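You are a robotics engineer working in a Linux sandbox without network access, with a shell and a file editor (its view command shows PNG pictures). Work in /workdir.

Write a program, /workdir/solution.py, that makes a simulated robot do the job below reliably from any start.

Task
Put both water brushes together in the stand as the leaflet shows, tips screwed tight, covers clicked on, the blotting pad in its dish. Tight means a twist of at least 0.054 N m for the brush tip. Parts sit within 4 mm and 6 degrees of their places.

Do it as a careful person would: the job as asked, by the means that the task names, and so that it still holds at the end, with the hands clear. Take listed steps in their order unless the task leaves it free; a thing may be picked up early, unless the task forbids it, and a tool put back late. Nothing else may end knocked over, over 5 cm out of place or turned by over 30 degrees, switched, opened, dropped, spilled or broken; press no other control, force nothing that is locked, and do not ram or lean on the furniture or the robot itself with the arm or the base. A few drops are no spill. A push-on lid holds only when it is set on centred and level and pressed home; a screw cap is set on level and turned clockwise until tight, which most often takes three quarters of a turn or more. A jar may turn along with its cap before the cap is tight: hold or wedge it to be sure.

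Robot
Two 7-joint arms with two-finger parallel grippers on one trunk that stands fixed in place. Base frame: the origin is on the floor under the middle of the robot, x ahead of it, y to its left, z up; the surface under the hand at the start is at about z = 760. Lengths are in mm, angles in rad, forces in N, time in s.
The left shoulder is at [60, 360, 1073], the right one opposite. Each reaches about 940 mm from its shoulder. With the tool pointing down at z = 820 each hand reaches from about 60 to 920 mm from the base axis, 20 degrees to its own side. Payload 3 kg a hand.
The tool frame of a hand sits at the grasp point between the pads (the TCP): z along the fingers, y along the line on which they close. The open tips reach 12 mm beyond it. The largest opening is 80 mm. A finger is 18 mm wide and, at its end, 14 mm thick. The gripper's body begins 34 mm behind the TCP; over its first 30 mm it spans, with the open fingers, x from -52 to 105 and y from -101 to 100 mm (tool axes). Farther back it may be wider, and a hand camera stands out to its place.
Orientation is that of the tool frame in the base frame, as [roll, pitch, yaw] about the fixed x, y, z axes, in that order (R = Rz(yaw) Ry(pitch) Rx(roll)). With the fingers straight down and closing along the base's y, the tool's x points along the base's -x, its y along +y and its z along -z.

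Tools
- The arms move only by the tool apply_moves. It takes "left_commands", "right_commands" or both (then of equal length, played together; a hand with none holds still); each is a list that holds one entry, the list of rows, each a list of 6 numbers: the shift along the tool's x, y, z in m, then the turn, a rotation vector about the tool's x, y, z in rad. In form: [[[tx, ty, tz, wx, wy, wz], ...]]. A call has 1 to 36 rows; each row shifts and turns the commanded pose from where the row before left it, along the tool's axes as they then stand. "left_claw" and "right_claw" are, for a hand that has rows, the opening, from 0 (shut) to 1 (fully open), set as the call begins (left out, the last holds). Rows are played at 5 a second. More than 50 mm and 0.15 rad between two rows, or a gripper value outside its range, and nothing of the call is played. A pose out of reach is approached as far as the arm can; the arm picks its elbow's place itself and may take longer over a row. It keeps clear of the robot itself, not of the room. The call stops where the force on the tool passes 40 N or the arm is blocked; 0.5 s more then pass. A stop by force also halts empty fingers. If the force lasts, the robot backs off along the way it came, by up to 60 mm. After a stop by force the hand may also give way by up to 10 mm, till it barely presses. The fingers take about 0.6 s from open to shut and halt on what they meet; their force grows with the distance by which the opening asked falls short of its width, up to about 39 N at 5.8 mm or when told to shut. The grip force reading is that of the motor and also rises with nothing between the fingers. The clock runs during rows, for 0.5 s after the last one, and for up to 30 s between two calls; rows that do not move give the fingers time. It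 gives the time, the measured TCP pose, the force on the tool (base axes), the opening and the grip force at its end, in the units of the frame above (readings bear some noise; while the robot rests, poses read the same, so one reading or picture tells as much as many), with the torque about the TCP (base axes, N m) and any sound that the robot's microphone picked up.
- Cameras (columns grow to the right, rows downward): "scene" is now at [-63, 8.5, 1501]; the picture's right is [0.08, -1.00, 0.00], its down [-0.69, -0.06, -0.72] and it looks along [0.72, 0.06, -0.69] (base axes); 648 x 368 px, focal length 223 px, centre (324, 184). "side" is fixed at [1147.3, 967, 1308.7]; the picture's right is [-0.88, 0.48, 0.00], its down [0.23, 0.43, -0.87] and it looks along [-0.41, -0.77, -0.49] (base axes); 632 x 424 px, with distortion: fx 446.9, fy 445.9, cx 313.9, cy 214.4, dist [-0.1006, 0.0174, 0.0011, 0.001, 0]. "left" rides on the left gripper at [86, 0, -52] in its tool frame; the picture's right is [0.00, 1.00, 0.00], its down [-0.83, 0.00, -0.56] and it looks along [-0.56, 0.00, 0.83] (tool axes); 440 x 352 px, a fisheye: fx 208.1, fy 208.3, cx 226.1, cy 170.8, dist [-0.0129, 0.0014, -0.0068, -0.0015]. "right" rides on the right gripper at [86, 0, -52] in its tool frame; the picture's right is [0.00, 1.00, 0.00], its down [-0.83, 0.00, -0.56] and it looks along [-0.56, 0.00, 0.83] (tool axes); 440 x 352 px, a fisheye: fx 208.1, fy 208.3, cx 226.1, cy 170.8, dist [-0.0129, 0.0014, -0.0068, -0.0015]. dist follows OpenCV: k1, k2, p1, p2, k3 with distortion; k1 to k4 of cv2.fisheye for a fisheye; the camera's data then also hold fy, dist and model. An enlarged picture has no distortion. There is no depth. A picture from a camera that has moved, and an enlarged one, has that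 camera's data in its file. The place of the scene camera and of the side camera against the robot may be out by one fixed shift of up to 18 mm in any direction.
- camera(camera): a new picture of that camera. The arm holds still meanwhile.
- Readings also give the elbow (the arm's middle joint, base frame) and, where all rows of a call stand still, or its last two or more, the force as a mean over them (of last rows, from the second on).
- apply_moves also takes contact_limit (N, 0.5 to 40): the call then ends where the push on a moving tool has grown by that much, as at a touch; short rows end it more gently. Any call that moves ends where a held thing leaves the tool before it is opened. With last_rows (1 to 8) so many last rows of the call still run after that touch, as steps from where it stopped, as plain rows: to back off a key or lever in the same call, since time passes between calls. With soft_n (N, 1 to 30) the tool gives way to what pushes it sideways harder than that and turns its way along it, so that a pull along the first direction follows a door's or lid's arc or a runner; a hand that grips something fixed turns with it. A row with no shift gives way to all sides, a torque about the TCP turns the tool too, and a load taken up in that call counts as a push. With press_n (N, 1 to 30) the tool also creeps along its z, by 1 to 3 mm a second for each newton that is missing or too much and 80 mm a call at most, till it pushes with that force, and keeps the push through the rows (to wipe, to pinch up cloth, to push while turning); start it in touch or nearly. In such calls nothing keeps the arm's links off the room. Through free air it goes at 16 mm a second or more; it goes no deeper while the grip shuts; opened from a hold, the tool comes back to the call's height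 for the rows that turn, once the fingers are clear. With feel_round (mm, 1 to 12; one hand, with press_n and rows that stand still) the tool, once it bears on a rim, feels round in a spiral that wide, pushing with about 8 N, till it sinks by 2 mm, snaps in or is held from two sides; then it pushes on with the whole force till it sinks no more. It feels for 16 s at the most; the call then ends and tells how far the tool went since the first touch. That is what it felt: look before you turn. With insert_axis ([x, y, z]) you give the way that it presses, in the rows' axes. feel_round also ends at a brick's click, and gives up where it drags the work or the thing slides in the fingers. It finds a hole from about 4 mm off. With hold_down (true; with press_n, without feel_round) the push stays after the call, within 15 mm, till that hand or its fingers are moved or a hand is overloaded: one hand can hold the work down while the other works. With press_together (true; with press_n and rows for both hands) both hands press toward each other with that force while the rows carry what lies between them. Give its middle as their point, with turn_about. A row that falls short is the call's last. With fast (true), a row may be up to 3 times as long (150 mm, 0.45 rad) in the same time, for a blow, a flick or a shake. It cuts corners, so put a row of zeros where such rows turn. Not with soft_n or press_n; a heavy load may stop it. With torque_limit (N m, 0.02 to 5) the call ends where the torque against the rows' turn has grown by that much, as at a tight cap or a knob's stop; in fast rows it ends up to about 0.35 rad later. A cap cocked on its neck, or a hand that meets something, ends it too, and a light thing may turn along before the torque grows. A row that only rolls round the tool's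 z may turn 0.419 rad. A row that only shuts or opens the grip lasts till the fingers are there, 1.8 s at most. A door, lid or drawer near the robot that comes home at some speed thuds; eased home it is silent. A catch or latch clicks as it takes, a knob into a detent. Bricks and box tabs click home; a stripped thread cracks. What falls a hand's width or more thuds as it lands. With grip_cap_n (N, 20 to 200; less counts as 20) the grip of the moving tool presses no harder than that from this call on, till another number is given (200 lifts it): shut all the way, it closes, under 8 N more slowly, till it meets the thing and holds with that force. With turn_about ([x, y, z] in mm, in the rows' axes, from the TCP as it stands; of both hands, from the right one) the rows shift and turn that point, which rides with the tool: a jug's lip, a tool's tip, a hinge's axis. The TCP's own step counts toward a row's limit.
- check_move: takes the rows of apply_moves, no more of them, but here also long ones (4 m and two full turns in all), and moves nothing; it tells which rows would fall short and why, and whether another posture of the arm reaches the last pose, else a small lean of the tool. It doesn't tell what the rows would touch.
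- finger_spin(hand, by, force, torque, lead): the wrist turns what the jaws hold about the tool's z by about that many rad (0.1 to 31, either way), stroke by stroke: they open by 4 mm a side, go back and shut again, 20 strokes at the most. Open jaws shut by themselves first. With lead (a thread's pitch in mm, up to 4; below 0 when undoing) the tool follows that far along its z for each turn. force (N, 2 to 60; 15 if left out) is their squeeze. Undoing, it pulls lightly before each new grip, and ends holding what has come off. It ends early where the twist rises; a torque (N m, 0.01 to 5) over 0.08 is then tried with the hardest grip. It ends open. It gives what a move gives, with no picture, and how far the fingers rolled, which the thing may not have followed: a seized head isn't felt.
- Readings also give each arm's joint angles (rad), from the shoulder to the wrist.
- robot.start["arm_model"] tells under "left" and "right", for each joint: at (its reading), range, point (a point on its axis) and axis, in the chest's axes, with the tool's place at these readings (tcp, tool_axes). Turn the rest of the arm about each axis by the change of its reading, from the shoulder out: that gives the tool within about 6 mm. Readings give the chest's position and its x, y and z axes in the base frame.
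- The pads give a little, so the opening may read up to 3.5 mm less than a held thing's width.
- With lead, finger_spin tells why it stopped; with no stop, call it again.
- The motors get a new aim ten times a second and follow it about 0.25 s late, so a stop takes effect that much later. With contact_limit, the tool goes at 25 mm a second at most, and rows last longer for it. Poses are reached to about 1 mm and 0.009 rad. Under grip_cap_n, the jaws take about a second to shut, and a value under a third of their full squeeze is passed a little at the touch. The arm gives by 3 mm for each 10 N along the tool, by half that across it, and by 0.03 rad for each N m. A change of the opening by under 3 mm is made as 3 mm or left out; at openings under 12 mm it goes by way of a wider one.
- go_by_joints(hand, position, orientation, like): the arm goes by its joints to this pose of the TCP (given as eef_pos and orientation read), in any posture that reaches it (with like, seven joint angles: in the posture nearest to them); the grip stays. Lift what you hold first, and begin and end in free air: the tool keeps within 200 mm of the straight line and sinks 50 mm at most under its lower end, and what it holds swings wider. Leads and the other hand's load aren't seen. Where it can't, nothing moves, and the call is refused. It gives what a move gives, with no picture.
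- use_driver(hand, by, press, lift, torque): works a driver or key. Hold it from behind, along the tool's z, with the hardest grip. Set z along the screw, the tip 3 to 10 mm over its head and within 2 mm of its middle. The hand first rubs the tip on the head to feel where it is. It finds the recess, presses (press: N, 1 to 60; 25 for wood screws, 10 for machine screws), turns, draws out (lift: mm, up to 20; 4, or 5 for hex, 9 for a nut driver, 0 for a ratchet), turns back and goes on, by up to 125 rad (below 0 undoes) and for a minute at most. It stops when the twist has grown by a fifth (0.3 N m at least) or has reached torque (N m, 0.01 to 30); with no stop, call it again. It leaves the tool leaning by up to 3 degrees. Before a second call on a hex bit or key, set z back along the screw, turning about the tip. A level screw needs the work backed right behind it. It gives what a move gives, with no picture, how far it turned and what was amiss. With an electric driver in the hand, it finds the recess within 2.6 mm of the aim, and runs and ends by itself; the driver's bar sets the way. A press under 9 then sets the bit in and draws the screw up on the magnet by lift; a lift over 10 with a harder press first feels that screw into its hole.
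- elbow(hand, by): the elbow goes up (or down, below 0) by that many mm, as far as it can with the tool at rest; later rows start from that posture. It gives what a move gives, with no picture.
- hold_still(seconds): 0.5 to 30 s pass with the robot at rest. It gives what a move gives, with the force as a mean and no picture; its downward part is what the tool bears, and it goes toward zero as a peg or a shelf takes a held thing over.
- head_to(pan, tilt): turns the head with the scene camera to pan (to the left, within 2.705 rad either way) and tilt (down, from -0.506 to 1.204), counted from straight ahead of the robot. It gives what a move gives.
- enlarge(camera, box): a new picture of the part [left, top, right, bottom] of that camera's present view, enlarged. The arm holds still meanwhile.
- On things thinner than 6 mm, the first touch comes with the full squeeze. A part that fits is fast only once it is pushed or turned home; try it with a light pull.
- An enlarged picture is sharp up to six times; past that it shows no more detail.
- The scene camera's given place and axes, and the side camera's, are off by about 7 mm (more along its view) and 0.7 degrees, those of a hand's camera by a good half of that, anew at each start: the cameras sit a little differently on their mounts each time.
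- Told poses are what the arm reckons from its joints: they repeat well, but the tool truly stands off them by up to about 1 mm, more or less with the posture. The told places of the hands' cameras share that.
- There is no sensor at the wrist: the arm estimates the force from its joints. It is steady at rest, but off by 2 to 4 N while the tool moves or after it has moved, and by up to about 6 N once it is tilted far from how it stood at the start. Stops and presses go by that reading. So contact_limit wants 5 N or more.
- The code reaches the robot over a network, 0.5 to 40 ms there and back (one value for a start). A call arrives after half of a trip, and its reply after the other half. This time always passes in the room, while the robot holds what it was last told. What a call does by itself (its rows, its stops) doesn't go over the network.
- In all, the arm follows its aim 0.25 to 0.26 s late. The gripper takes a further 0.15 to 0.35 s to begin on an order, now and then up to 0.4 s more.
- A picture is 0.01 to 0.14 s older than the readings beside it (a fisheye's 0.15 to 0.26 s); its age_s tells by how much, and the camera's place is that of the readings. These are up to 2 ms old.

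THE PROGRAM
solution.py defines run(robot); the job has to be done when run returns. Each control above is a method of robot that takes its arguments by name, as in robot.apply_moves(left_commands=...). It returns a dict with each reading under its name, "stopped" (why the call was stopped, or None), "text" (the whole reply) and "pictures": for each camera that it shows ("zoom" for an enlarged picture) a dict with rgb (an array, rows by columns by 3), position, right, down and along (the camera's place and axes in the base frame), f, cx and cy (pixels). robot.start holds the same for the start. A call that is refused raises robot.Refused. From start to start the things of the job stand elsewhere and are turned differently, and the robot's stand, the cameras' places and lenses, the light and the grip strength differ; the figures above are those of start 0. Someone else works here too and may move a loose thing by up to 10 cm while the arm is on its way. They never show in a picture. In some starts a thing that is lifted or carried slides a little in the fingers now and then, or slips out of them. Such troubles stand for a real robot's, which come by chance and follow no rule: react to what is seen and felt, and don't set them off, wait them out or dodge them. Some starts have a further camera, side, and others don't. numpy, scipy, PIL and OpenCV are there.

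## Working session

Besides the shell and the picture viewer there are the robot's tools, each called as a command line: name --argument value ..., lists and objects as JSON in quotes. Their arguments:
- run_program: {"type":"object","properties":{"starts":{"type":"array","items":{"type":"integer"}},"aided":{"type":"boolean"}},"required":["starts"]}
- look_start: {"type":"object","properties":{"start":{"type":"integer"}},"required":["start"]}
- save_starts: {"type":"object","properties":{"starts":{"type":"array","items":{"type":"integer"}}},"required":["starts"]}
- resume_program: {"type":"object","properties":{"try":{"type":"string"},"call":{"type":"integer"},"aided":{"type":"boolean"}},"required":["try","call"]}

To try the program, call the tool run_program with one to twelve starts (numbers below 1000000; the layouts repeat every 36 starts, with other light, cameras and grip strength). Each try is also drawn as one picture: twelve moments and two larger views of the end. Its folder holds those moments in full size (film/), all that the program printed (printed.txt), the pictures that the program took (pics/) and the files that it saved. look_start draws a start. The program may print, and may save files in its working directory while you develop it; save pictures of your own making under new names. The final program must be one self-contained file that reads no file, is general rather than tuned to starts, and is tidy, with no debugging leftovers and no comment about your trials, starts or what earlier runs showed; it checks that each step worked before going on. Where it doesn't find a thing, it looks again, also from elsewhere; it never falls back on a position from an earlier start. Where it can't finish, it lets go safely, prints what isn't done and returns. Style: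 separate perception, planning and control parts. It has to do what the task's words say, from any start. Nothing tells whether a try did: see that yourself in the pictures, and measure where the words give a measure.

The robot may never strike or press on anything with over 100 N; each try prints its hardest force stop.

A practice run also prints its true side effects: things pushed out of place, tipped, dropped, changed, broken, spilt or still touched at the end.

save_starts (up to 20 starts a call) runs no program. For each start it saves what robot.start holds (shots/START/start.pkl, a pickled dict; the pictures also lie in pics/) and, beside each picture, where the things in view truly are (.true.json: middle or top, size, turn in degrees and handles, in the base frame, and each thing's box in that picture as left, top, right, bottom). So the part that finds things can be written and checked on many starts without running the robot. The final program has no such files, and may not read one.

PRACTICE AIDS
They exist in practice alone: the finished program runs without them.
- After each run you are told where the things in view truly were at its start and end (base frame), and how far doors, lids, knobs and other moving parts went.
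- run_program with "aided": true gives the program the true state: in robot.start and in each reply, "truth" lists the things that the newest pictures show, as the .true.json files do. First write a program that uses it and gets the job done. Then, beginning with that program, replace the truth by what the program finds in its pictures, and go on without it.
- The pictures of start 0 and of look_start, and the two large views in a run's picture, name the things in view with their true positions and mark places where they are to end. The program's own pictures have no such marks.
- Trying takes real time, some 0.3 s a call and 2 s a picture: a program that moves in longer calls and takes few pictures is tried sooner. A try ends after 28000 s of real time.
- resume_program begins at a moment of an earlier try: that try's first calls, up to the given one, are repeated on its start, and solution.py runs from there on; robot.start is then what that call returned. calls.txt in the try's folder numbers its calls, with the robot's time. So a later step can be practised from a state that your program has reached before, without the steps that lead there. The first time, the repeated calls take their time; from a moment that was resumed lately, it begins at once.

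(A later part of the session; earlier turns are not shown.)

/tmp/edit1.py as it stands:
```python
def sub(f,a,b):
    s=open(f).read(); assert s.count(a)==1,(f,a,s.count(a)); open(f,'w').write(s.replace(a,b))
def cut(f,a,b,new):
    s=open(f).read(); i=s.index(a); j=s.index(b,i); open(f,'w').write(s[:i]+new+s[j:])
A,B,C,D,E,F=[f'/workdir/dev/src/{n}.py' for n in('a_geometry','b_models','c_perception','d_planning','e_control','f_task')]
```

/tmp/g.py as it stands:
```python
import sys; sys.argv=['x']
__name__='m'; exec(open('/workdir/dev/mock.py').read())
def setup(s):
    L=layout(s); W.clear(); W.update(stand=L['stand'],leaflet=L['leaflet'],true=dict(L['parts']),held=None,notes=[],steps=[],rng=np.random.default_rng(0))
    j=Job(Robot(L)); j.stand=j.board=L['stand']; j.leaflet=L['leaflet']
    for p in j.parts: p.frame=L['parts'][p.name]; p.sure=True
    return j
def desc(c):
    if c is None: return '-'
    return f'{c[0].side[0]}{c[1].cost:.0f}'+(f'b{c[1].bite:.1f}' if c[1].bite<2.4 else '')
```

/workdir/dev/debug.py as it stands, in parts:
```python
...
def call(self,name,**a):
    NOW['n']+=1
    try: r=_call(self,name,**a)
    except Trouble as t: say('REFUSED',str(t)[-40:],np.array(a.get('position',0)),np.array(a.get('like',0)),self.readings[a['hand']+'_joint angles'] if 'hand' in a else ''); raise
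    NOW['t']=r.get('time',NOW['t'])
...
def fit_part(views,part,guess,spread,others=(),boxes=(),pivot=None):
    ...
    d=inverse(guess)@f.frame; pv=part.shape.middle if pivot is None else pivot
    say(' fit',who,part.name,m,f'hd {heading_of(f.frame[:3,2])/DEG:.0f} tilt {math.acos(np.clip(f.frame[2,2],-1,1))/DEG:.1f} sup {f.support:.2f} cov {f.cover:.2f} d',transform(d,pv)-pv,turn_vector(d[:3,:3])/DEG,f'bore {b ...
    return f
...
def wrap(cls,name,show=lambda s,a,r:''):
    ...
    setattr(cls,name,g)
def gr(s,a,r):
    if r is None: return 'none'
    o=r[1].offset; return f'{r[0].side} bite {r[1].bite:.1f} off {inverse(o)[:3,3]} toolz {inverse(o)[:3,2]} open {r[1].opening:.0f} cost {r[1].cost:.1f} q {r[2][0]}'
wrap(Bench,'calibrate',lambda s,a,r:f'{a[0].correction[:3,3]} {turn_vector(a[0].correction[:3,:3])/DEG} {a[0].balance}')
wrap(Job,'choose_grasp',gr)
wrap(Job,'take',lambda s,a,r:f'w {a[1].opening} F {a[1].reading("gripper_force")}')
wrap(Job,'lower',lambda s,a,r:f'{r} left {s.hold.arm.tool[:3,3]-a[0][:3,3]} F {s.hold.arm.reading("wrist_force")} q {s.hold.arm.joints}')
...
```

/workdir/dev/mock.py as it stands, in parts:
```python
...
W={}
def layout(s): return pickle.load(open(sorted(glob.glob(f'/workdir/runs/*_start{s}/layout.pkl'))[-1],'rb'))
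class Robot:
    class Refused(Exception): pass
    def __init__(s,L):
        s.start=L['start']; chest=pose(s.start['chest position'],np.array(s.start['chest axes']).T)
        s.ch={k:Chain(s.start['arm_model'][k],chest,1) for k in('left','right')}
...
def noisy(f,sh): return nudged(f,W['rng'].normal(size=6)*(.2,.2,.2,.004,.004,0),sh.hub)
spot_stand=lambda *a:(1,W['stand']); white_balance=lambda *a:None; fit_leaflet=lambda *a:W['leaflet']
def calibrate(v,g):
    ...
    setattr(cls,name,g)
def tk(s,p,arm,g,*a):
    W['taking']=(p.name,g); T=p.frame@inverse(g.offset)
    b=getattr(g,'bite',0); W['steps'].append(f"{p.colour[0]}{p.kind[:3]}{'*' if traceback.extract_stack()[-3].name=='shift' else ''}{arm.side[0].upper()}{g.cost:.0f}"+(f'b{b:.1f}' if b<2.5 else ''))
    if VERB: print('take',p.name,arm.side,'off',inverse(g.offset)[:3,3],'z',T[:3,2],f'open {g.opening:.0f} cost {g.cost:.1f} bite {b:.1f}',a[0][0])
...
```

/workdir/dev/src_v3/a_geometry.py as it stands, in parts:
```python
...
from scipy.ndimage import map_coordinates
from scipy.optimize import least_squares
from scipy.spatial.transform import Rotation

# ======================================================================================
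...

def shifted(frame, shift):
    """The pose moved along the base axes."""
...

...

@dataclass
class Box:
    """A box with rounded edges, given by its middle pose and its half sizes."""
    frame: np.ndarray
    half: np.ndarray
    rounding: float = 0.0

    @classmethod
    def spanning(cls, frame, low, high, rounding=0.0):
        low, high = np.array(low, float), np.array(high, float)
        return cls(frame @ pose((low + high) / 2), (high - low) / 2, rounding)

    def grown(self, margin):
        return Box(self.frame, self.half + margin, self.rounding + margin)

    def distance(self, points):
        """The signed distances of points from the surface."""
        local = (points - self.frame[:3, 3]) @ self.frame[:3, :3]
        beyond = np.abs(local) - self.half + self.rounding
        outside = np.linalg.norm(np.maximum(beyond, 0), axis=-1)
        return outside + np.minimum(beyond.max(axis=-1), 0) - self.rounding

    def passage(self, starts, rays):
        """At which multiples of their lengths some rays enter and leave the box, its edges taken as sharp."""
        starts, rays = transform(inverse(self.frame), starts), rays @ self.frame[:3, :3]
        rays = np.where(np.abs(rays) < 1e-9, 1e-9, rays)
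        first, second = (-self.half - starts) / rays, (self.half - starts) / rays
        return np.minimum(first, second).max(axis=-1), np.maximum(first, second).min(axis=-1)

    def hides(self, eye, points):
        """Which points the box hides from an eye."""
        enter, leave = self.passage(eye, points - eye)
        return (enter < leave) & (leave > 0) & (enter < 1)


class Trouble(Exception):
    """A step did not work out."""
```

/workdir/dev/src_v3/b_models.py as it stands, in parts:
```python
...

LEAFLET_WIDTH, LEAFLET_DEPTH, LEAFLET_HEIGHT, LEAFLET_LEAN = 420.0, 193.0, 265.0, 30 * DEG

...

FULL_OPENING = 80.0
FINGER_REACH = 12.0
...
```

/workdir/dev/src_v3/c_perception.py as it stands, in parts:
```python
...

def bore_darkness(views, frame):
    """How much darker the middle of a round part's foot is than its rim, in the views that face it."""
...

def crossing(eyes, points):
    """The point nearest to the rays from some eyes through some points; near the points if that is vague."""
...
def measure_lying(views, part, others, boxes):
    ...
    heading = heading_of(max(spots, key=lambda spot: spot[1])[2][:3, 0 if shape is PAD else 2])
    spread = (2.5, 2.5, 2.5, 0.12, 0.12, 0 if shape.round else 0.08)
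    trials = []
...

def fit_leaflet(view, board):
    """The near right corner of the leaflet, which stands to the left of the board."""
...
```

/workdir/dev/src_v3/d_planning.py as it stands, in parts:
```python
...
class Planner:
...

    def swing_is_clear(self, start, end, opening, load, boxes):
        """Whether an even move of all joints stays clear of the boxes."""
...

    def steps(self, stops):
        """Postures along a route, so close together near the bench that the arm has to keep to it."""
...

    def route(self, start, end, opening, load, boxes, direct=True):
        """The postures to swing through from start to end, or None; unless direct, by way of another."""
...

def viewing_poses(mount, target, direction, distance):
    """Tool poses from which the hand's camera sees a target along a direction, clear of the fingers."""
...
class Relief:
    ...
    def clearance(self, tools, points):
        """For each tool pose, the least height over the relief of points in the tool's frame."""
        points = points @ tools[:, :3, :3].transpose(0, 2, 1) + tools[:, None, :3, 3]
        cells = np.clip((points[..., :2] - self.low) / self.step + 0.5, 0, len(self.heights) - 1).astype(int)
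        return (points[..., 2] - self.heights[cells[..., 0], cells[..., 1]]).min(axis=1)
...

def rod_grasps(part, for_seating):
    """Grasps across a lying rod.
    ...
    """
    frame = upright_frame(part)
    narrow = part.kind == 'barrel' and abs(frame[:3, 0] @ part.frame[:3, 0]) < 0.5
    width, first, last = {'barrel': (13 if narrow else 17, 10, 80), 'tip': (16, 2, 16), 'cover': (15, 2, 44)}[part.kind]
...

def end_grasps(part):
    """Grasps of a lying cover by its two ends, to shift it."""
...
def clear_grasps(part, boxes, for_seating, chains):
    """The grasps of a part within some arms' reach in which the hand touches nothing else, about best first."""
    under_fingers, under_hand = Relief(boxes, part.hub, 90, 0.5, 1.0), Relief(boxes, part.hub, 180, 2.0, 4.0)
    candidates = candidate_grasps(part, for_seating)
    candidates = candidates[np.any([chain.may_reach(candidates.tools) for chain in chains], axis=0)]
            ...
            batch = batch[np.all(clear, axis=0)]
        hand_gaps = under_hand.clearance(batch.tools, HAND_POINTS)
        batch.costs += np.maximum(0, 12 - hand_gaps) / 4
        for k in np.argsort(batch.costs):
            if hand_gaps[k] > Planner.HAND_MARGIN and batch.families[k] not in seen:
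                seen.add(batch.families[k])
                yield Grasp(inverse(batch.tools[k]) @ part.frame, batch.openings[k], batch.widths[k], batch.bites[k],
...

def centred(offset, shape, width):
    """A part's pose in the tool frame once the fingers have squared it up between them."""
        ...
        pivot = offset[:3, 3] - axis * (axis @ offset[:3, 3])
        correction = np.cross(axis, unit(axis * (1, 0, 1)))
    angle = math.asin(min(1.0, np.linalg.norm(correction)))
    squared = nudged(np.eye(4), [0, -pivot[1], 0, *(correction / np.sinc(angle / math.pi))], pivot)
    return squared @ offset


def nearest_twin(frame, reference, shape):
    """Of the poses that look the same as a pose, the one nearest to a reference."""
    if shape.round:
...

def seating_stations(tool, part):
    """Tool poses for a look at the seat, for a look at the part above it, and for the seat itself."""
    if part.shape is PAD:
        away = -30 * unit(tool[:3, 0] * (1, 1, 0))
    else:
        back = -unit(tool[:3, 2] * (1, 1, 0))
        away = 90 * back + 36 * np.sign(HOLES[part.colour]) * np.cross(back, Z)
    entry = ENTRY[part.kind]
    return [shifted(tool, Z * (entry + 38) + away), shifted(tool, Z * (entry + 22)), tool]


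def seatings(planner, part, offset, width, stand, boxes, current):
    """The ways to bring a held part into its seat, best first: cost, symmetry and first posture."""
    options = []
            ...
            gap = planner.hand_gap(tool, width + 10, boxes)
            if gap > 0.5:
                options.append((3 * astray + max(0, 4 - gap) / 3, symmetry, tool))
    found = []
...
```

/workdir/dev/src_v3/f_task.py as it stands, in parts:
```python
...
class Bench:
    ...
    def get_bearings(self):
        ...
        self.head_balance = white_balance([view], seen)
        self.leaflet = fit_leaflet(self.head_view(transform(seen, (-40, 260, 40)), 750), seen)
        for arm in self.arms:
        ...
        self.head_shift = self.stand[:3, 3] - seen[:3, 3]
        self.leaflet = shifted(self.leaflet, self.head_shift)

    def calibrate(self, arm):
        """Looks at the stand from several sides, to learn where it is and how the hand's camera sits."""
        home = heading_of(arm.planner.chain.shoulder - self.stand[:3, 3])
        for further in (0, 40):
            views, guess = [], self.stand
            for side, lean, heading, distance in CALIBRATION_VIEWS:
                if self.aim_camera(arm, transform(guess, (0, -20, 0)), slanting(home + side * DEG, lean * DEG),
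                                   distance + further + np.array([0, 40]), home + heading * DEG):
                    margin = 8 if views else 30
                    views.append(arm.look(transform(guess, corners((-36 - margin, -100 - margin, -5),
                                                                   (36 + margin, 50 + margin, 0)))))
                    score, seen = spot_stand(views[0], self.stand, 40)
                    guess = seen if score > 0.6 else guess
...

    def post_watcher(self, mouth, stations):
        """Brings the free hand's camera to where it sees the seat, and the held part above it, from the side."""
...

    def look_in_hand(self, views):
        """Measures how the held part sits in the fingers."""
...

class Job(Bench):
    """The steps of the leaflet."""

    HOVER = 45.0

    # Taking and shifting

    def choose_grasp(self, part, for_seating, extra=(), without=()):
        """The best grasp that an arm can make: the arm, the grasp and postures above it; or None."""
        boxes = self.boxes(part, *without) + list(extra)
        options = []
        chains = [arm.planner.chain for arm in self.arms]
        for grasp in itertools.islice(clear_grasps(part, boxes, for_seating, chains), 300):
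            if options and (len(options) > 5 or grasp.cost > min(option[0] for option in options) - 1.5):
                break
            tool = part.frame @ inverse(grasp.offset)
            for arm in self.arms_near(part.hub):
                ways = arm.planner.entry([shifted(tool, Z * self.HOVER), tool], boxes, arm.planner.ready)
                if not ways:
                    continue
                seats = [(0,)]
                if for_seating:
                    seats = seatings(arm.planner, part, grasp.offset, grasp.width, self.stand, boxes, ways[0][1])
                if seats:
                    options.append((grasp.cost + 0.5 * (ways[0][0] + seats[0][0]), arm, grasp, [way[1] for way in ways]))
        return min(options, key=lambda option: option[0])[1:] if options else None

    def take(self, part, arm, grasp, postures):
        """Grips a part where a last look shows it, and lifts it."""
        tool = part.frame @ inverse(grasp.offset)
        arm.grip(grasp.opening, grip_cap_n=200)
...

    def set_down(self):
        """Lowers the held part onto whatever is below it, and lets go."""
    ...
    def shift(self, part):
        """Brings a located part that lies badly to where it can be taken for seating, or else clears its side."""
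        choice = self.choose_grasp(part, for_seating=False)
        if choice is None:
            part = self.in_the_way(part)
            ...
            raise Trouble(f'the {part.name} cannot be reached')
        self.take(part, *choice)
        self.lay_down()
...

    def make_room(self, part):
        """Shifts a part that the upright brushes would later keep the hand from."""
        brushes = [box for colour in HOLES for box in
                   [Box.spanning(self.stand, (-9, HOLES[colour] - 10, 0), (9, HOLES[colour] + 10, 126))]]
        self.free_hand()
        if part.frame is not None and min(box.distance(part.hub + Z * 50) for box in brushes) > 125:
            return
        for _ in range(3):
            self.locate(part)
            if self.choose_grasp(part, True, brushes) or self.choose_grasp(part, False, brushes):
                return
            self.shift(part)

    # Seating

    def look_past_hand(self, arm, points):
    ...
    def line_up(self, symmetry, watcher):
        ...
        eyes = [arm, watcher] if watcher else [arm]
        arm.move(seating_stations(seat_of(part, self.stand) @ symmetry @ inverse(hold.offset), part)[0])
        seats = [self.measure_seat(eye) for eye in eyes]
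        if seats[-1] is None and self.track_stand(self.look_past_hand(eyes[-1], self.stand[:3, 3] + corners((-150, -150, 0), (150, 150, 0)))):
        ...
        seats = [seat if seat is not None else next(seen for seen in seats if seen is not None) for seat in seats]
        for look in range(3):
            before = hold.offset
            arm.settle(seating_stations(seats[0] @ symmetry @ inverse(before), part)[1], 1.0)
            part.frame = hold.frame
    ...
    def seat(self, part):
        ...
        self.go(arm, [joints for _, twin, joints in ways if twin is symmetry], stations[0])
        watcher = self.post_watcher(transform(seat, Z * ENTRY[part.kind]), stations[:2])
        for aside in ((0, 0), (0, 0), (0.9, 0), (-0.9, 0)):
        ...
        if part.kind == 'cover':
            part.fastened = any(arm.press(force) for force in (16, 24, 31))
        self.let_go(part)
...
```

```bash
cd /workdir; cat > /tmp/e5.py <<'E'
exec(open('/tmp/edit1.py').read())
# geometry
sub(A,"from scipy.optimize import least_squares\n","from scipy.optimize import least_squares\nfrom scipy.sparse.csgraph import dijkstra\n")
sub(A,'''    rounding: float = 0.0

    @classmethod
    def spanning(cls, frame, low, high, rounding=0.0):
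        low, high = np.array(low, float), np.array(high, float)
        return cls(frame @ pose((low + high) / 2), (high - low) / 2, rounding)
''','''    rounding: float = 0.0
    overhangs: bool = False

    @classmethod
    def spanning(cls, frame, low, high, rounding=0.0, overhangs=False):
        low, high = np.array(low, float), np.array(high, float)
        return cls(frame @ pose((low + high) / 2), (high - low) / 2, rounding, overhangs)
''')
# leaflet
cut(B,"LEAFLET_WIDTH, LEAFLET_DEPTH","FULL_OPENING =",'''# The leaflet leans back over a flat foot; its frame lies at the foot's near right corner.
LEAFLET_WIDTH, LEAFLET_DEPTH, LEAFLET_SLANT = 420.0, 193.0, 306.0
LEAFLET_SHEET = pose(rotation=turn(Y * 30 * DEG))


def leaflet_boxes(corner):
    """The sheet, the space between its struts, and the foot."""
    sheet = corner @ LEAFLET_SHEET
    return [Box.spanning(sheet, (-6, -4, 0), (7, LEAFLET_WIDTH, LEAFLET_SLANT + 4), overhangs=True),
            Box.spanning(sheet, (0, 78, 0), (170, LEAFLET_WIDTH, 240), overhangs=True),
            Box.spanning(corner, (0, 0, 0), (LEAFLET_DEPTH, LEAFLET_WIDTH, 2))]


def leaflet_outline():
    """Points on the edges at the leaflet's right end, and the ways along those edges."""
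    top = transform(LEAFLET_SHEET, Z * LEAFLET_SLANT)
    edges = [(Z, Z + X * LEAFLET_DEPTH), (Z + X * LEAFLET_DEPTH, Z + X * LEAFLET_DEPTH + Y * 70), (X, X + top),
             (np.zeros(3), Y * 200)]
    return (np.vstack([np.linspace(start, end, 32)[1:-1] for start, end in edges]),
            np.repeat([unit(end - start) for start, end in edges], 30, axis=0))


def brush_boxes(stand):
    """The room that the finished brushes take, with a margin."""
    return [Box.spanning(stand, (-12, y - 13, 0), (12, y + 13, 129)) for y in HOLES.values()]


''')
cut(C,"def bore_darkness","def crossing",'''def hollowness(view, end):
    """Above zero if the end of a tube is open: an evenly lit ring whose inside looks different."""
    image = np.log(view.rgb + 10)
    end = pose(end[:3, 3], axes(end[:3, 2], view.eye - end[:3, 3]))
    shifts = np.column_stack(combinations((0,), np.linspace(-0.5, 0.5, 5), np.linspace(-1.8, 0.75, 18)))

    def rings(*radii):
        points = np.vstack([section(radius, radius, 0, count=24) for radius in radii])
        return view.sample(image, transform(end, points + shifts[:, None]))

    rim, inside = rings(6.3, 6.7), rings(2.5, 3.7, 4.7)
    usual = np.median(rim, axis=1, keepdims=True)
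    contrast = np.median(np.abs((inside - usual).mean(axis=2)), axis=1)
    unevenness = np.percentile(np.abs(rim - usual).mean(axis=2), 75, axis=1) + 0.02
    return float(np.clip(math.log((contrast / unevenness).max() / 1.17 + 1e-6), -0.8, 0.8))


def end_for_end(frame, shape):
    return nudged(frame, [0, 0, 0, 0, math.pi, 0], shape.middle)


def open_at_foot(views, frame, boxes):
    """The evidence that a cover's open end is at the foot of its pose, and not at the top."""
    evidence = 0.0
    for view, (sign, ending) in itertools.product(views, ((1, frame), (-1, end_for_end(frame, COVER)))):
        facing = -ending[:3, 2] @ unit(view.eye - ending[:3, 3])
        if facing > 0.15 and view.shows(transform(ending, section(7, 7, 0)), boxes).mean() > 0.55:
            evidence += sign * hollowness(view, ending @ pose(rotation=turn(X * math.pi)))
    return evidence


''')
cut(C,"    spread = (2.5, 2.5, 2.5, 0.12, 0.12, 0 if","def fit_leaflet",'''    spread = (2.5, 2.5, 2.5, 0.12, 0.12, 0.08 if shape is PAD else 0)
    trials = []
    for flip, roll in itertools.product((0,) if shape is PAD else (0, 180), (0, 90) if shape is BARREL else (0,)):
        guess = lying(shape, np.zeros(3), heading + flip * DEG) @ pose(rotation=turn(Z * roll * DEG))
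        fit = fit_part(views, part, shifted(guess, hub - transform(guess, shape.hub)), spread, others, boxes, shape.hub)
        score = fit.support + fit.cover - roll / 2000
        if shape is COVER:
            unmoved = part.sure and np.linalg.norm(part.hub - hub) < 5
            score += open_at_foot(views, fit.frame, boxes) / 3 + 0.2 * unmoved * fit.frame[:3, 2] @ part.frame[:3, 2]
        trials.append((score, fit))
    fit = max(trials, key=lambda trial: trial[0])[1]
    return fit.frame if fit.credible and fit.cover + fit.support > 1.2 else None


''')
s=open(C).read(); i=s.index('def fit_leaflet')
open(C,'w').write(s[:i]+'''def spot_leaflet(view, board):
    """Roughly where the leaflet stands, to the left of the board."""
    sheet = transform(LEAFLET_SHEET, corners((0, 0, 0), (0, LEAFLET_WIDTH, LEAFLET_SLANT)))
    foot = corners((0, 0, 0), (LEAFLET_DEPTH, LEAFLET_WIDTH, 0))
    shape = Shape('leaflet', [(sheet, 'colour'), (foot, 'colour')], [], LEAFLET_SLANT)
    guess = board @ pose((-135, 260, -STAND_TO_TABLE))
    silhouette = Silhouette(view, shape, paper_evidence(view), guess, 80)
    step = search(lambda trial: silhouette.score(nudged(guess, trial)), (25, 30, 0, 0, 0, 0.07), rounds=9)
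    return nudged(guess, step)


def fit_leaflet(views, guess):
    points, directions = leaflet_outline()

    def outline(view, frame):
        placed = transform(frame, points)
        along = unit(view.project(transform(frame, points + directions)) - view.project(placed))
        shown = view.shows(placed)
        return points[shown], along[shown, ::-1] * (1, -1)

    return fit_edges(views, outline, guess, np.array([8, 8, 0, 0, 0, 0.04]), (20, 14, 10, 7, 5, 3, 2), X * 60)


''')
# planner
cut(D,"    def route(self","def viewing_poses",'''    def vias(self, start, end, opening, load, boxes):
        """Free postures near the ends of a route and in between."""
        middles = [(start + end) / 2, self.ready, (start + self.ready) / 2, (end + self.ready) / 2]
        for joints, heights in [(start, (70, 150, 260)), (end, (70, 150, 260))] + [(one, (0, 90, 180)) for one in middles]:
            tool = self.chain.forward(joints)[0][0]
            inward = unit((self.chain.shoulder - tool[:3, 3]) * (1, 1, 0))
            for height in heights:
                goal = shifted(tool, (Z + 0.2 * inward) * height)
                (via,), (reached,) = self.chain.solve(goal, joints)
                if reached and self.posture_gap(via, goal, opening, load, boxes) > 12:
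                    yield via

    def route(self, start, end, opening, load, boxes, direct=True):
        """The postures to swing through from start to end, or None; unless direct, by way of another."""
        if direct and self.swing_is_clear(start, end, opening, load, boxes):
            return [end]
        stops = np.array([start, end, *self.vias(start, end, opening, load, boxes)])
        lengths = np.abs(stops[:, None] - stops) @ self.JOINT_WEIGHTS + 0.8
        lengths[0, 1] = lengths[1, 0] = np.inf
        clear = set()
        while True:
            totals, following = dijkstra(lengths, indices=1, return_predecessors=True)
            if np.isinf(totals[0]):
                return None
            way = [0]
            while way[-1] != 1:
                way.append(following[way[-1]])
            for first, second in zip(way, way[1:]):
                if (first, second) not in clear and not self.swing_is_clear(stops[first], stops[second], opening, load, boxes):
                    lengths[first, second] = lengths[second, first] = np.inf
                    break
                clear.add((first, second))
            else:
                return list(stops[way[1:]])


''')
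cut(D,"    def swing_is_clear","    def steps(self",'''    def posture_gap(self, joints, tool, opening, load, boxes):
        carried = 40.0 if load is None else self.gap(transform(tool, load), boxes)
        return min(self.hand_gap(tool, opening, boxes), self.arm_gap(joints, boxes), carried)

    def swing_is_clear(self, start, end, opening, load, boxes):
        """Whether an even move of all joints stays clear of the boxes."""
        travel = np.abs(end - start).max()
        shares = np.linspace(0, 1, 6 + int(travel * 9))
        path = start + shares[:, None] * (end - start)
        tools = self.chain.forward(path)[0]

        def gap(k):
            return self.posture_gap(path[k], tools[k], opening, load, boxes)

        margins = np.minimum(min(0, gap(0)) + 60 * travel * shares, min(0, gap(-1)) + 60 * travel * (1 - shares))
        return all(gap(k) >= min(20, margins[k]) for k in range(1, len(shares) - 1))

''')
cut(D,"def rod_grasps","def end_grasps",'''@dataclass
class Grip:
    """A stretch of a rod that the fingers may take: its width, its ends, and the places on it to aim at."""
    width: float
    first: float
    last: float
    stations: tuple


SEATING_GRIPS = {'barrel': Grip(17, 10, 80, (50, 44, 56)), 'tip': Grip(16, 2, 16, (10, 8, 13)),
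                 'cover': Grip(15, 2, 44, (26, 31, 21, 36))}
SHIFTING_GRIPS = {'barrel': [Grip(17, 10, 80, (44, 34, 54))], 'cover': [Grip(15, 2, 44, (24, 15, 33, 6, 42))],
                  'tip': [Grip(16, 2, 16, (10, 5, 15, 0, 19, 22, -3))]}


def rod_grasps(part, grip, for_seating):
    """Grasps across a lying rod.

    For seating, the camera is on the side of the rod's top and the hand leans that way, so that it
    points a little down when the rod stands. Any other grasp will do to shift the rod.
    """
    frame = upright_frame(part)
    width = 13 if part.shape is BARREL and abs(frame[:3, 0] @ part.frame[:3, 0]) < 0.5 else grip.width
    if for_seating:
        rolls = (0, -8, 8) if part.shape.round else (0,)
        choices = (14, 7, 21, 0, 28, -7), rolls, (0, -18, 18), (0,), grip.stations, (10, 8, 6.5, 5, 3.7, 2.5), (5, 2.5)
    else:
        choices = (range(-42, 43, 7), (0, -6, 6, -13, 13, -21, 21), (0, -16, 16, -32, 32), (0, 180), grip.stations,
                   (8, 5, 3.3, 2.2, 1.4, 0.8), (5, 2))
    lean, roll, skew, flip, station, reach, room = combinations(*choices)
    rotations = turns(X, skew * DEG) @ turns(Z, roll * DEG) @ turns(Y, -lean * DEG) @ axes(-X, Z) @ turns(Z, flip * DEG)
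    depth = FINGER_REACH - reach + np.maximum(0, 6.5 - reach) * 1.5 * np.tan(np.abs(lean) * DEG)
    places = np.outer(station, Z) - rotations[:, :, 2] * depth[:, None]
    bites = np.full(len(places), -np.inf)
    for height in np.linspace(grip.first, grip.last, 15):
        x, _, z = ((Z * height - places)[:, None] @ rotations)[:, 0].T
        bites = np.maximum(bites, np.minimum(9 - np.abs(x), FINGER_REACH - z))
    if for_seating:
        bites = np.minimum(bites, FINGER_REACH - depth)
    openings = width / np.cos(skew * DEG) + 18 * np.abs(np.tan(skew * DEG)) + 2 * room
    costs = (np.abs(lean - 12 * for_seating) / 12 + np.abs(roll) / 8 + np.abs(skew) / 9
             + np.abs(station - grip.stations[0]) / 8 + (5 - room) / 2.5 + shallowness(bites) - reach / 100)
    families = np.arange(len(costs)) // (len(choices[-1]) * len(choices[-2]))
    found = Candidates(frame @ poses(places, rotations), openings, np.full(len(costs), width), bites, costs, families)
    return found[bites >= (SURE_BITE if for_seating else LEAST_BITE)]


''')
cut(D,"SEATING_GRIPS =","def rod_grasps",'''SEATING_GRIPS = {'barrel': Grip(17, 10, 80, (50, 44, 56)), 'tip': Grip(16, 2, 16, (10, 8, 13)),
                 'cover': Grip(15, 2, 44, (26, 31, 21, 36))}
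SHIFTING_GRIPS = {'barrel': Grip(17, 10, 80, (44, 34, 54)), 'tip': Grip(16, 2, 16, (10, 5, 15, 0, 19, 22, -3)),
                  'cover': Grip(15, 2, 44, (24, 15, 33, 6, 42))}


''')
sub(D,"def rod_grasps(part, grip, for_seating):","def rod_grasps(part, for_seating):")
sub(D,"    frame = upright_frame(part)\n    width = 13","    frame, grip = upright_frame(part), (SEATING_GRIPS if for_seating else SHIFTING_GRIPS)[part.kind]\n    width = 13")
sub(D,'''    under_fingers, under_hand = Relief(boxes, part.hub, 90, 0.5, 1.0), Relief(boxes, part.hub, 180, 2.0, 4.0)
''','''    low = [box for box in boxes if not box.overhangs]
    under_fingers, under_hand = Relief(low, part.hub, 90, 0.5, 1.0), Relief(low, part.hub, 180, 2.0, 4.0)
''')
sub(D,'''        hand_gaps = under_hand.clearance(batch.tools, HAND_POINTS)
''','''        hand_gaps = under_hand.clearance(batch.tools, HAND_POINTS)
        for box in boxes:
            if box.overhangs and box.distance(part.hub) < 220:
                hand_gaps = np.minimum(hand_gaps, box.distance(placed(batch.tools, HAND_POINTS)).min(axis=1))
''')
sub(D,"        points = points @ tools[:, :3, :3].transpose(0, 2, 1) + tools[:, None, :3, 3]\n","        points = placed(tools, points)\n")
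sub(A,"def shifted(frame",'''def placed(frames, points):
    """Points transformed by each of many poses."""
    return points @ frames[:, :3, :3].transpose(0, 2, 1) + frames[:, None, :3, 3]


def shifted(frame''')
sub(D,"def centred(offset",'''HOVER = 45.0


def way_in(planner, tool, grasp, part, boxes):
    """The shifts from a grasp's pose by which the hand comes to it, or None.

    It comes straight down, or else from the right where something hangs over the place.
    """
    load = transform(grasp.offset, part.shape.vertices()[::3])

    def clear(way, among):
        path = np.vstack([np.linspace(start, end, 2 + int(np.linalg.norm(end - start) / 10))
                          for start, end in zip(way, way[1:])])
        return all(planner.hand_gap(shifted(tool, shift), grasp.opening, among) > 0
                   and planner.gap(transform(shifted(tool, shift), load), among) > 2 for shift in path)

    roofs = [box for box in boxes if box.overhangs]
    if clear([Z * 10, Z * (HOVER + 60)], roofs):
        return [Z * HOVER]
    for lift, aside in itertools.product((24, 34), (60, 90, 120, 150)):
        way = [Z * (HOVER + 10) - Y * aside, Z * lift - Y * aside, Z * lift]
        if clear([Z * 10, way[-1]], roofs) and clear([way[0] + Z * 80, *way], boxes):
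            return way
    return None


def centred(offset''')
sub(D,'''        correction = np.cross(axis, unit(axis * (1, 0, 1)))
    angle = math.asin(min(1.0, np.linalg.norm(correction)))
    squared = nudged(np.eye(4), [0, -pivot[1], 0, *(correction / np.sinc(angle / math.pi))], pivot)
    return squared @ offset
''','''        correction = np.cross(axis, unit(axis * (1, 0, 1)))
    angle = math.asin(min(1.0, np.linalg.norm(correction)))
    squared = nudged(np.eye(4), [0, -pivot[1], 0, *(correction / np.sinc(angle / math.pi))], pivot) @ offset
    if shape is BARREL:
        roll = math.remainder(math.atan2(squared[1, 1], squared[1, 0]), math.pi / 2)
        squared = squared @ pose(rotation=turn(Z * roll))
    return squared
''')
cut(D,"def seating_stations","def seatings",'''def seating_stations(tool, part):
    """Tool poses for a look at the seat, for the way on from there, for a look at the part, and for the seat."""
    above = shifted(tool, Z * (ENTRY[part.kind] + 22))
    if part.shape is PAD:
        away, rise = -30 * unit(tool[:3, 0] * (1, 1, 0)), 16
    else:
        back = -unit(tool[:3, 2] * (1, 1, 0))
        away = 90 * back + 36 * np.sign(HOLES[part.colour]) * np.cross(back, Z)
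        rise = -32 if part.shape is COVER else 16
    return [shifted(above, away + Z * rise), shifted(above, away + Z * max(rise, 0)), above, tool]


''')
# task
sub(F,"        self.leaflet = fit_leaflet(self.head_view","        self.leaflet = spot_leaflet(self.head_view")
sub(F,'''        self.leaflet = shifted(self.leaflet, self.head_shift)
''','''        self.leaflet = shifted(self.leaflet, self.head_shift)
        self.measure_leaflet()

    def measure_leaflet(self):
        """Looks at the leaflet's right end from before and from behind its sheet."""
        arm, views = self.arms[1], []
        for bearings in ((-135, -150, -115), (-60, -75, -90)):
            target = transform(self.leaflet, (80, -12, 70))
            if any(self.aim_camera(arm, target, slanting(bearing * DEG, 42 * DEG), (300, 360)) for bearing in bearings):
                views.append(arm.look(transform(self.leaflet, corners((-15, -15, 0), (205, 15, 200)))))
        fit = fit_leaflet(views, self.leaflet)
        if fit.support > 0.55:
            self.leaflet = fit.frame
''')
cut(F,"class Job(Bench):","    def set_down",'''@dataclass
class Reach:
    """How an arm gets to a grasp: the shifts from it on the way in, and the postures at the first of them."""
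    arm: Arm
    grasp: Grasp
    way: list
    postures: list
    cost: float


class Job(Bench):
    """The steps of the leaflet."""

    # Taking and shifting

    def choose_grasp(self, part, for_seating, extra=(), without=()):
        """The best reach for a part that an arm can make, or None."""
        boxes = self.boxes(part, *without) + list(extra)
        options = []
        chains = [arm.planner.chain for arm in self.arms]
        for grasp in itertools.islice(clear_grasps(part, boxes, for_seating, chains), 400):
            if options and (len(options) > 5 or grasp.cost > min(option.cost for option in options) - 1.5):
                break
            tool = part.frame @ inverse(grasp.offset)
            way = way_in(self.arms[0].planner, tool, grasp, part, boxes)
            if way is None or (for_seating and len(way) > 1):
                continue
            for arm in self.arms_near(part.hub):
                entries = arm.planner.entry([*(shifted(tool, shift) for shift in way), tool], boxes, arm.planner.ready)
                if not entries:
                    continue
                seats = [(0,)]
                if for_seating:
                    held = centred(grasp.offset, part.shape, grasp.width)
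                    seats = seatings(arm.planner, part, held, grasp.width, self.stand, boxes, entries[0][1], spare=1.5)
                if seats:
                    cost = grasp.cost + 0.5 * (entries[0][0] + seats[0][0]) + len(way) - 1
                    options.append(Reach(arm, grasp, way, [joints for _, joints in entries], cost))
        return min(options, key=lambda option: option.cost, default=None)

    def last_look(self, arm, part):
        """Measures a part from where the hand hovers over it; gives the move from its former pose."""
        view = arm.look(part.extent(10))
        spread = (1.5, 1.5, 0.3, 0.01, 0.01, 0.05) if part.shape is PAD else (0.3, 2, 1.5, 0.06, 0.01, 0)
        guess = upright_frame(part) if part.shape.round else part.frame
        fit = fit_part([view], part, guess, spread, self.others(part), self.screens(part), part.shape.hub)
        change = fit.frame @ inverse(guess)
        if not fit.credible or np.linalg.norm(transform(change, part.hub) - part.hub) > 4:
            part.sure = False
            raise Trouble(f'the {part.name} is no longer where it was')
        part.frame = change @ part.frame
        if part.shape is COVER and open_at_foot([view], part.frame, self.screens(part)) < -0.5:
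            part.frame = end_for_end(part.frame, COVER)
            raise Trouble(f'the {part.name} lies the other way round')
        return change

    def close_on(self, arm, part, grasp, tool):
        """Lowers the open fingers round a part and shuts them. For a shallow grasp they feel for the floor."""
        arm.settle(shifted(tool, Z * 22), 0.5)
        part.sure = False
        shallow = grasp.bite < SURE_BITE
        if arm.touch(shifted(tool, Z * 3)) or arm.touch(shifted(tool, Z * -2.5 * shallow), step=0.8):
            if arm.tool[2, 3] - tool[2, 3] > min(2.5, grasp.bite + 0.7):
                raise Trouble(f'the fingers met something on their way to the {part.name}')
            arm.move(shifted(arm.tool, Z * (0.3 if shallow else 1.0)))
        arm.grip(0, grip_cap_n=25 if part.shape is PAD else 200)
        hold = Hold(arm, part, centred(inverse(arm.tool) @ part.frame, part.shape, grasp.width), grasp.width)
        if hold.lost() or arm.opening > grasp.width + 2:
            arm.grip(grasp.opening)
            raise Trouble(f'the fingers did not close on the {part.name}')
        self.hold = hold

    def take(self, part, reach):
        """Grips a part where a last look shows it, and comes back the same way."""
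        arm, tool = reach.arm, part.frame @ inverse(reach.grasp.offset)
        arm.grip(reach.grasp.opening, grip_cap_n=200)
        self.go(arm, reach.postures, shifted(tool, reach.way[0]))
        passed = reach.way[:1]
        try:
            for shift in reach.way[1:]:
                arm.move(shifted(tool, shift), step=12)
                passed.append(shift)
            seen = self.last_look(arm, part) @ tool
            tool = shifted(seen, Z * (tool - seen)[2, 3])
            self.close_on(arm, part, reach.grasp, tool)
        finally:
            for shift in reversed(passed):
                arm.move(shifted(tool, shift), step=12)

    def ways_to_lay(self):
        """Free places for the held part, best first: its pose, the tool's, a gap that the hand needs, and postures."""
        hold = self.hold
        arm, part, boxes = hold.arm, hold.part, self.boxes()
        places = resting_places(part, self.board, boxes)[:150]
        for lift, frame in itertools.product((6, 12, 20), places):
            tools = [frame @ symmetry @ inverse(hold.offset) for symmetry in symmetries(part.shape)]
            for tool in sorted(tools, key=lambda tool: tool[2, 2])[:4 if part.shape is PAD else 1]:
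                if arm.planner.hand_gap(shifted(tool, Z * lift), hold.width + 12, boxes) > 1:
                    entries = arm.planner.entry([shifted(tool, Z * HOVER), shifted(tool, Z * (lift - 6))], boxes, arm.joints)
                    if entries:
                        yield frame, tool, lift, [joints for _, joints in entries]

    def lay_down(self):
        """Lays the held part on a free place of the board from which it can be taken for seating."""
        hold = self.hold
        arm, part = hold.arm, hold.part
        brushes = brush_boxes(self.stand) if part.shape.round else []
        options = []
        for frame, tool, lift, postures in itertools.islice(self.ways_to_lay(), 30):
            reach = self.choose_grasp(Part(part.shape, part.colour, frame), True, brushes)
            options.append((lift / 2 + len(options) / 10 + (reach.cost if reach else 50), frame, tool, lift, postures))
            if len(options) > 2 and min(option[0] for option in options) < 9:
                break
        for _, frame, tool, lift, postures in sorted(options, key=lambda option: option[0]):
            if self.travel(arm, postures, shifted(tool, Z * HOVER)):
                arm.move(shifted(tool, Z * (lift + 6)))
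                arm.touch(shifted(tool, Z * -4), force=6, step=1.0)
                arm.grip(hold.width + 12)
                part.frame, self.hold = frame, None
                arm.move(shifted(arm.tool, Z * HOVER), step=12)
                return
        raise Trouble(f'there is no place to lay the {part.name}')

''')
s=open(F).read().replace('self.HOVER','HOVER').replace('self.take(part, *choice)','self.take(part, reach)').replace('choice = self','reach = self').replace('if choice is','if reach is'); open(F,'w').write(s)
cut(F,"    def make_room","    # Seating",'''    def make_room(self, part):
        """Shifts a part that the upright brushes would later keep the hand from."""
        brushes, barrels = brush_boxes(self.stand), [other for other in self.parts if other.shape is BARREL]
        self.free_hand()
        if part.frame is not None and min(box.distance(part.hub + Z * 50) for box in brushes) > 125:
            return
        for _ in range(3):
            self.locate(part)
            for for_seating in (True, False):
                reach = self.choose_grasp(part, for_seating, brushes, barrels)
                if reach and reach.grasp.cost < 7:
                    return
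            self.shift(part)

''')
sub(D,"def seatings(planner, part, offset, width, stand, boxes, current):","def seatings(planner, part, offset, width, stand, boxes, current, spare=0.0):")
sub(D,"            if gap > 0.5:\n                options.append((3","            if gap > spare:\n                options.append((3")
sub(F,"        arm.move(seating_stations(seat_of(part, self.stand) @ symmetry @ inverse(hold.offset), part)[0])\n",
"""        outlook, via, *_ = seating_stations(seat_of(part, self.stand) @ symmetry @ inverse(hold.offset), part)
        if difference(arm.tool, outlook)[0] > 10:
            arm.move(via)
        arm.move(outlook)
""")
sub(F,"        for look in range(3):\n","        arm.move(via)\n        for _ in range(3):\n")
sub(F,"inverse(before), part)[1], 1.0)","inverse(before), part)[2], 1.0)")
sub(F,"watcher = self.post_watcher(transform(seat, Z * ENTRY[part.kind]), stations[:2])","watcher = self.post_watcher(transform(seat, Z * ENTRY[part.kind]), stations[0], stations[2])")
sub(F,"(16, 24, 31)","(16, 24, 30)")
cut(F,"    def post_watcher","    def look_in_hand",'''    def post_watcher(self, mouth, outlook, above):
        """Brings the free hand's camera to where it sees the seat, and the held part above it, from the side."""
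        hold = self.hold
        watcher, part = self.other(hold.arm), hold.part
        below = self.below(part)
        drops = {'tip': (0, 10, 20, 30), 'cover': (25, 35, 45, 55)}.get(part.kind, (-1,))
        seat = mouth + np.vstack([section(10, 10, -drop, count=6) for drop in drops])
        ends = np.vstack([section(10, 10, height, count=6) for height in (0, part.shape.length)])
        sights = [(marks, self.screens(*below) + hand_boxes(tool, hold.width)[:1])
                  for marks, tool in ((seat, outlook), (transform(above @ hold.offset, ends), above))]
        target = (mouth + 2 * sights[1][0].mean(axis=0)) / 3
        home = heading_of(watcher.planner.chain.shoulder - target)
        options = []
        for bearing, lean in itertools.product(np.arange(0, 360, 15) * DEG, (62 * DEG, 50 * DEG, 38 * DEG)):
            direction = slanting(bearing, lean)
            across = abs(direction @ hold.arm.tool[:3, 1])
            hidden = max(np.any([box.hides(target - 250 * direction, marks) for box in screens], axis=0).mean()
                         for marks, screens in sights)
            if across > 0.45 and hidden < 0.55:
                options.append((3 * hidden - across - 0.3 * math.cos(bearing - home), direction))
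        options.sort(key=lambda option: option[0])
        reserved = [Box(shifted(box.frame, (above - outlook)[:3, 3] * share), box.half, box.rounding)
                    for box in hold.arm.boxes() for share in (Z, 1)]
        if any(self.aim_camera(watcher, target, direction, (230, 300), without=below, beside=reserved)
               for _, direction in options[:16]):
            return watcher
        return None

''')
# dev tools
M='/workdir/dev/mock.py'; G='/workdir/dev/debug.py'
sub(M,"fit_leaflet=lambda *a:W['leaflet']","spot_leaflet=lambda *a:W['leaflet']; open_at_foot=lambda *a:1\ndef fit_leaflet(v,g):\n    if len(v)<2: W['notes'].append(f'leaflet views {len(v)}')\n    return Fit(W['leaflet'],1.0)")
sub(M,"def tk(s,p,arm,g,*a):\n","def tk(s,p,R):\n    arm,g=R.arm,R.grasp; a=[R.postures]\n")
sub(M,"(f'b{b:.1f}' if b<2.5 else '')","(f'b{b:.1f}' if b<2.5 else '')+'~'*(len(R.way)>1)")
sub(M,"def layout(s): return pickle.load(open(sorted(glob.glob(f'/workdir/runs/*_start{s}/layout.pkl'))[-1],'rb'))","""def layout(s):
    L=pickle.load(open(sorted(glob.glob(f'/workdir/runs/*_start{s}/layout.pkl'))[-1],'rb'))
    T=[(*t['centre'][:2],t['yaw']) for t in L['start']['truth'] if 'leaflet' in t['name']]+[{12:(758,475,-88),26:(598,459,-96)}.get(s)]
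    if T[0]: x,y,w=T[0]; R=turn(Z*(w+90)*DEG); L['leaflet']=pose(np.array((x,y,892.5))-R@(96.5,210,132.5),R)
    return L""")
sub(G,"""f'bore {bore_darkness(views,f.frame):.2f}' if part.kind=='cover' and who=='measure_lying' else ''""","""f'open {open_at_foot(views,f.frame,boxes):.2f}' if part.kind=='cover' and who in('measure_lying','last_look') else ''""")
cut(G,"def gr(s,a,r):","wrap(Bench,'calibrate'","""def gr(s,a,r):
    if r is None: return 'none'
    g=r.grasp; o=g.offset; return f'{r.arm.side} bite {g.bite:.1f} off {inverse(o)[:3,3]} toolz {inverse(o)[:3,2]} open {g.opening:.0f} cost {g.cost:.1f}/{r.cost:.1f} way {r.way[-2:][0]}'
""")
sub(G,"wrap(Job,'choose_grasp',gr)\n","wrap(Bench,'measure_leaflet',lambda s,a,r:f'{transform(s.leaflet,(96.5,210,132.5))} {heading_of(s.leaflet[:3,0])/DEG:.1f}')\n_take=Job.take\ndef take(s,p,R): say('TAKE',p.name,traceback.extract_stack()[-2].name,gr(s,0,R)); _take(s,p,R)\nJob.take=take\n")
sub(G,"wrap(Job,'take',lambda s,a,r:f'w {a[1].opening} F {a[1].reading(\"gripper_force\")}')","wrap(Job,'close_on',lambda s,a,r:f'w {a[0].opening} F {a[0].reading(\"gripper_force\")} dz {a[0].tool[2,3]-a[3][2,3]:.1f}')")
sub(G,"    NOW['n']+=1\n","    NOW['n']+=1\n    if NOW['n']>2000 and 'finish' not in [f.name for f in traceback.extract_stack()]: raise RuntimeError('budget')\n")
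sub('/tmp/g.py',"""f'{c[0].side[0]}{c[1].cost:.0f}'+(f'b{c[1].bite:.1f}' if c[1].bite<2.4 else '')""","""f'{c.arm.side[0]}{c.grasp.cost:.0f}'+(f'b{c.grasp.bite:.1f}' if c.grasp.bite<2.4 else '')+'~'*(len(c.way)>1)""")
E
python3 /tmp/e5.py && export OMP_NUM_THREADS=1 OPENBLAS_NUM_THREADS=1 && (python3 dev/mock.py 6 9 3 10 > /tmp/m0.txt 2>&1 & python3 dev/mock.py 12 21 24 13 > /tmp/m1.txt 2>&1; wait); cat /tmp/m0.txt /tmp/m1.txt | cut -c1-300
```

```text
Still running in the background as job /tmp/bash_jobs.1000/b08dbccba498 (pid 6096).
```

```bash
cd /workdir; cat /tmp/bash_jobs.1000/b08dbccba498/{rc,stderr} 2>/dev/null; ps aux | grep mock.py | head; cat /tmp/m0.txt /tmp/m1.txt | cut -c1-300
```

```text
0
agent     6236  0.0  0.0   4320  2652 ?        S    01:07   0:00 grep mock.py
6 cpu 377 sw 642 mpadR0 bbarL2 obarR0 btip*L6~ btip*L6~ btip*L6~ btip*L6~ btip*L6~ btip*L6~ btip*L6~ btip*L6~ btip*L6~ btip*L6~ btipR1 otipR0 bcovL3 ocov*R2 ocovL0 | left arm has no clear way. x10 Done.
9 cpu 74 sw 491 mpadR0 bbarL0 bbarR1 obarR0 btipL5 btipL5 btipL5 btipL5 btipL5 btipL5 btipL5 btipL5 btipL5 btipL5 btipL5 btipL5 | left arm has no clear way. x16 Giving up: the left arm has no clear way. Not done: blue tip, orange tip, blue cover, orange cover.
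3 cpu 21 sw 525 mpadL2 bbarL0 obarR0 | blue tip cannot be reached. x17 Giving up: the blue tip cannot be reached. Not done: blue tip, orange tip, blue cover, orange cover.
10 cpu 241 sw 445 mpadR1 bbarL0 obarR0 btipR0 otip*R3 otipL1 bcovL1 ocovL0 | Done.
12 cpu 56 sw 435 mpadR0 bbar*L-0 bbarR2 obarR0 btipL7 btipL8 btipL8 btipL8 btipL8 btipL8 btipL8 btip*L6b2.4 btipL8 btipL8 btipL8 btipL8 | left arm has no clear way. x14 Giving up: the left arm has no clear way. Not done: blue tip, orange tip, blue cover, orange cover.
21 cpu 43 sw 474 mpadR0 bbarL0 bbarR1 obarR0 | left arm has no clear way. x2 blue tip cannot be reached. x14 Giving up: the blue tip cannot be reached. Not done: blue tip, orange tip, blue cover, orange cover.
24 cpu 372 sw 502 mpadL0 otip*R7 ocov*L8 bbarL0 obarR0 btipR1 otipR1 bcovR0 ocovL1 | Done.
13 cpu 319 sw 646 mpadR0 bbar*L-0 otip*L15b0.9 bbarR3 obarR0 btip*L7 btipR1 otipL1 bcovR1 ocovR1 | orange tip cannot be reached. blue tip cannot be reached. x2 Done.
```

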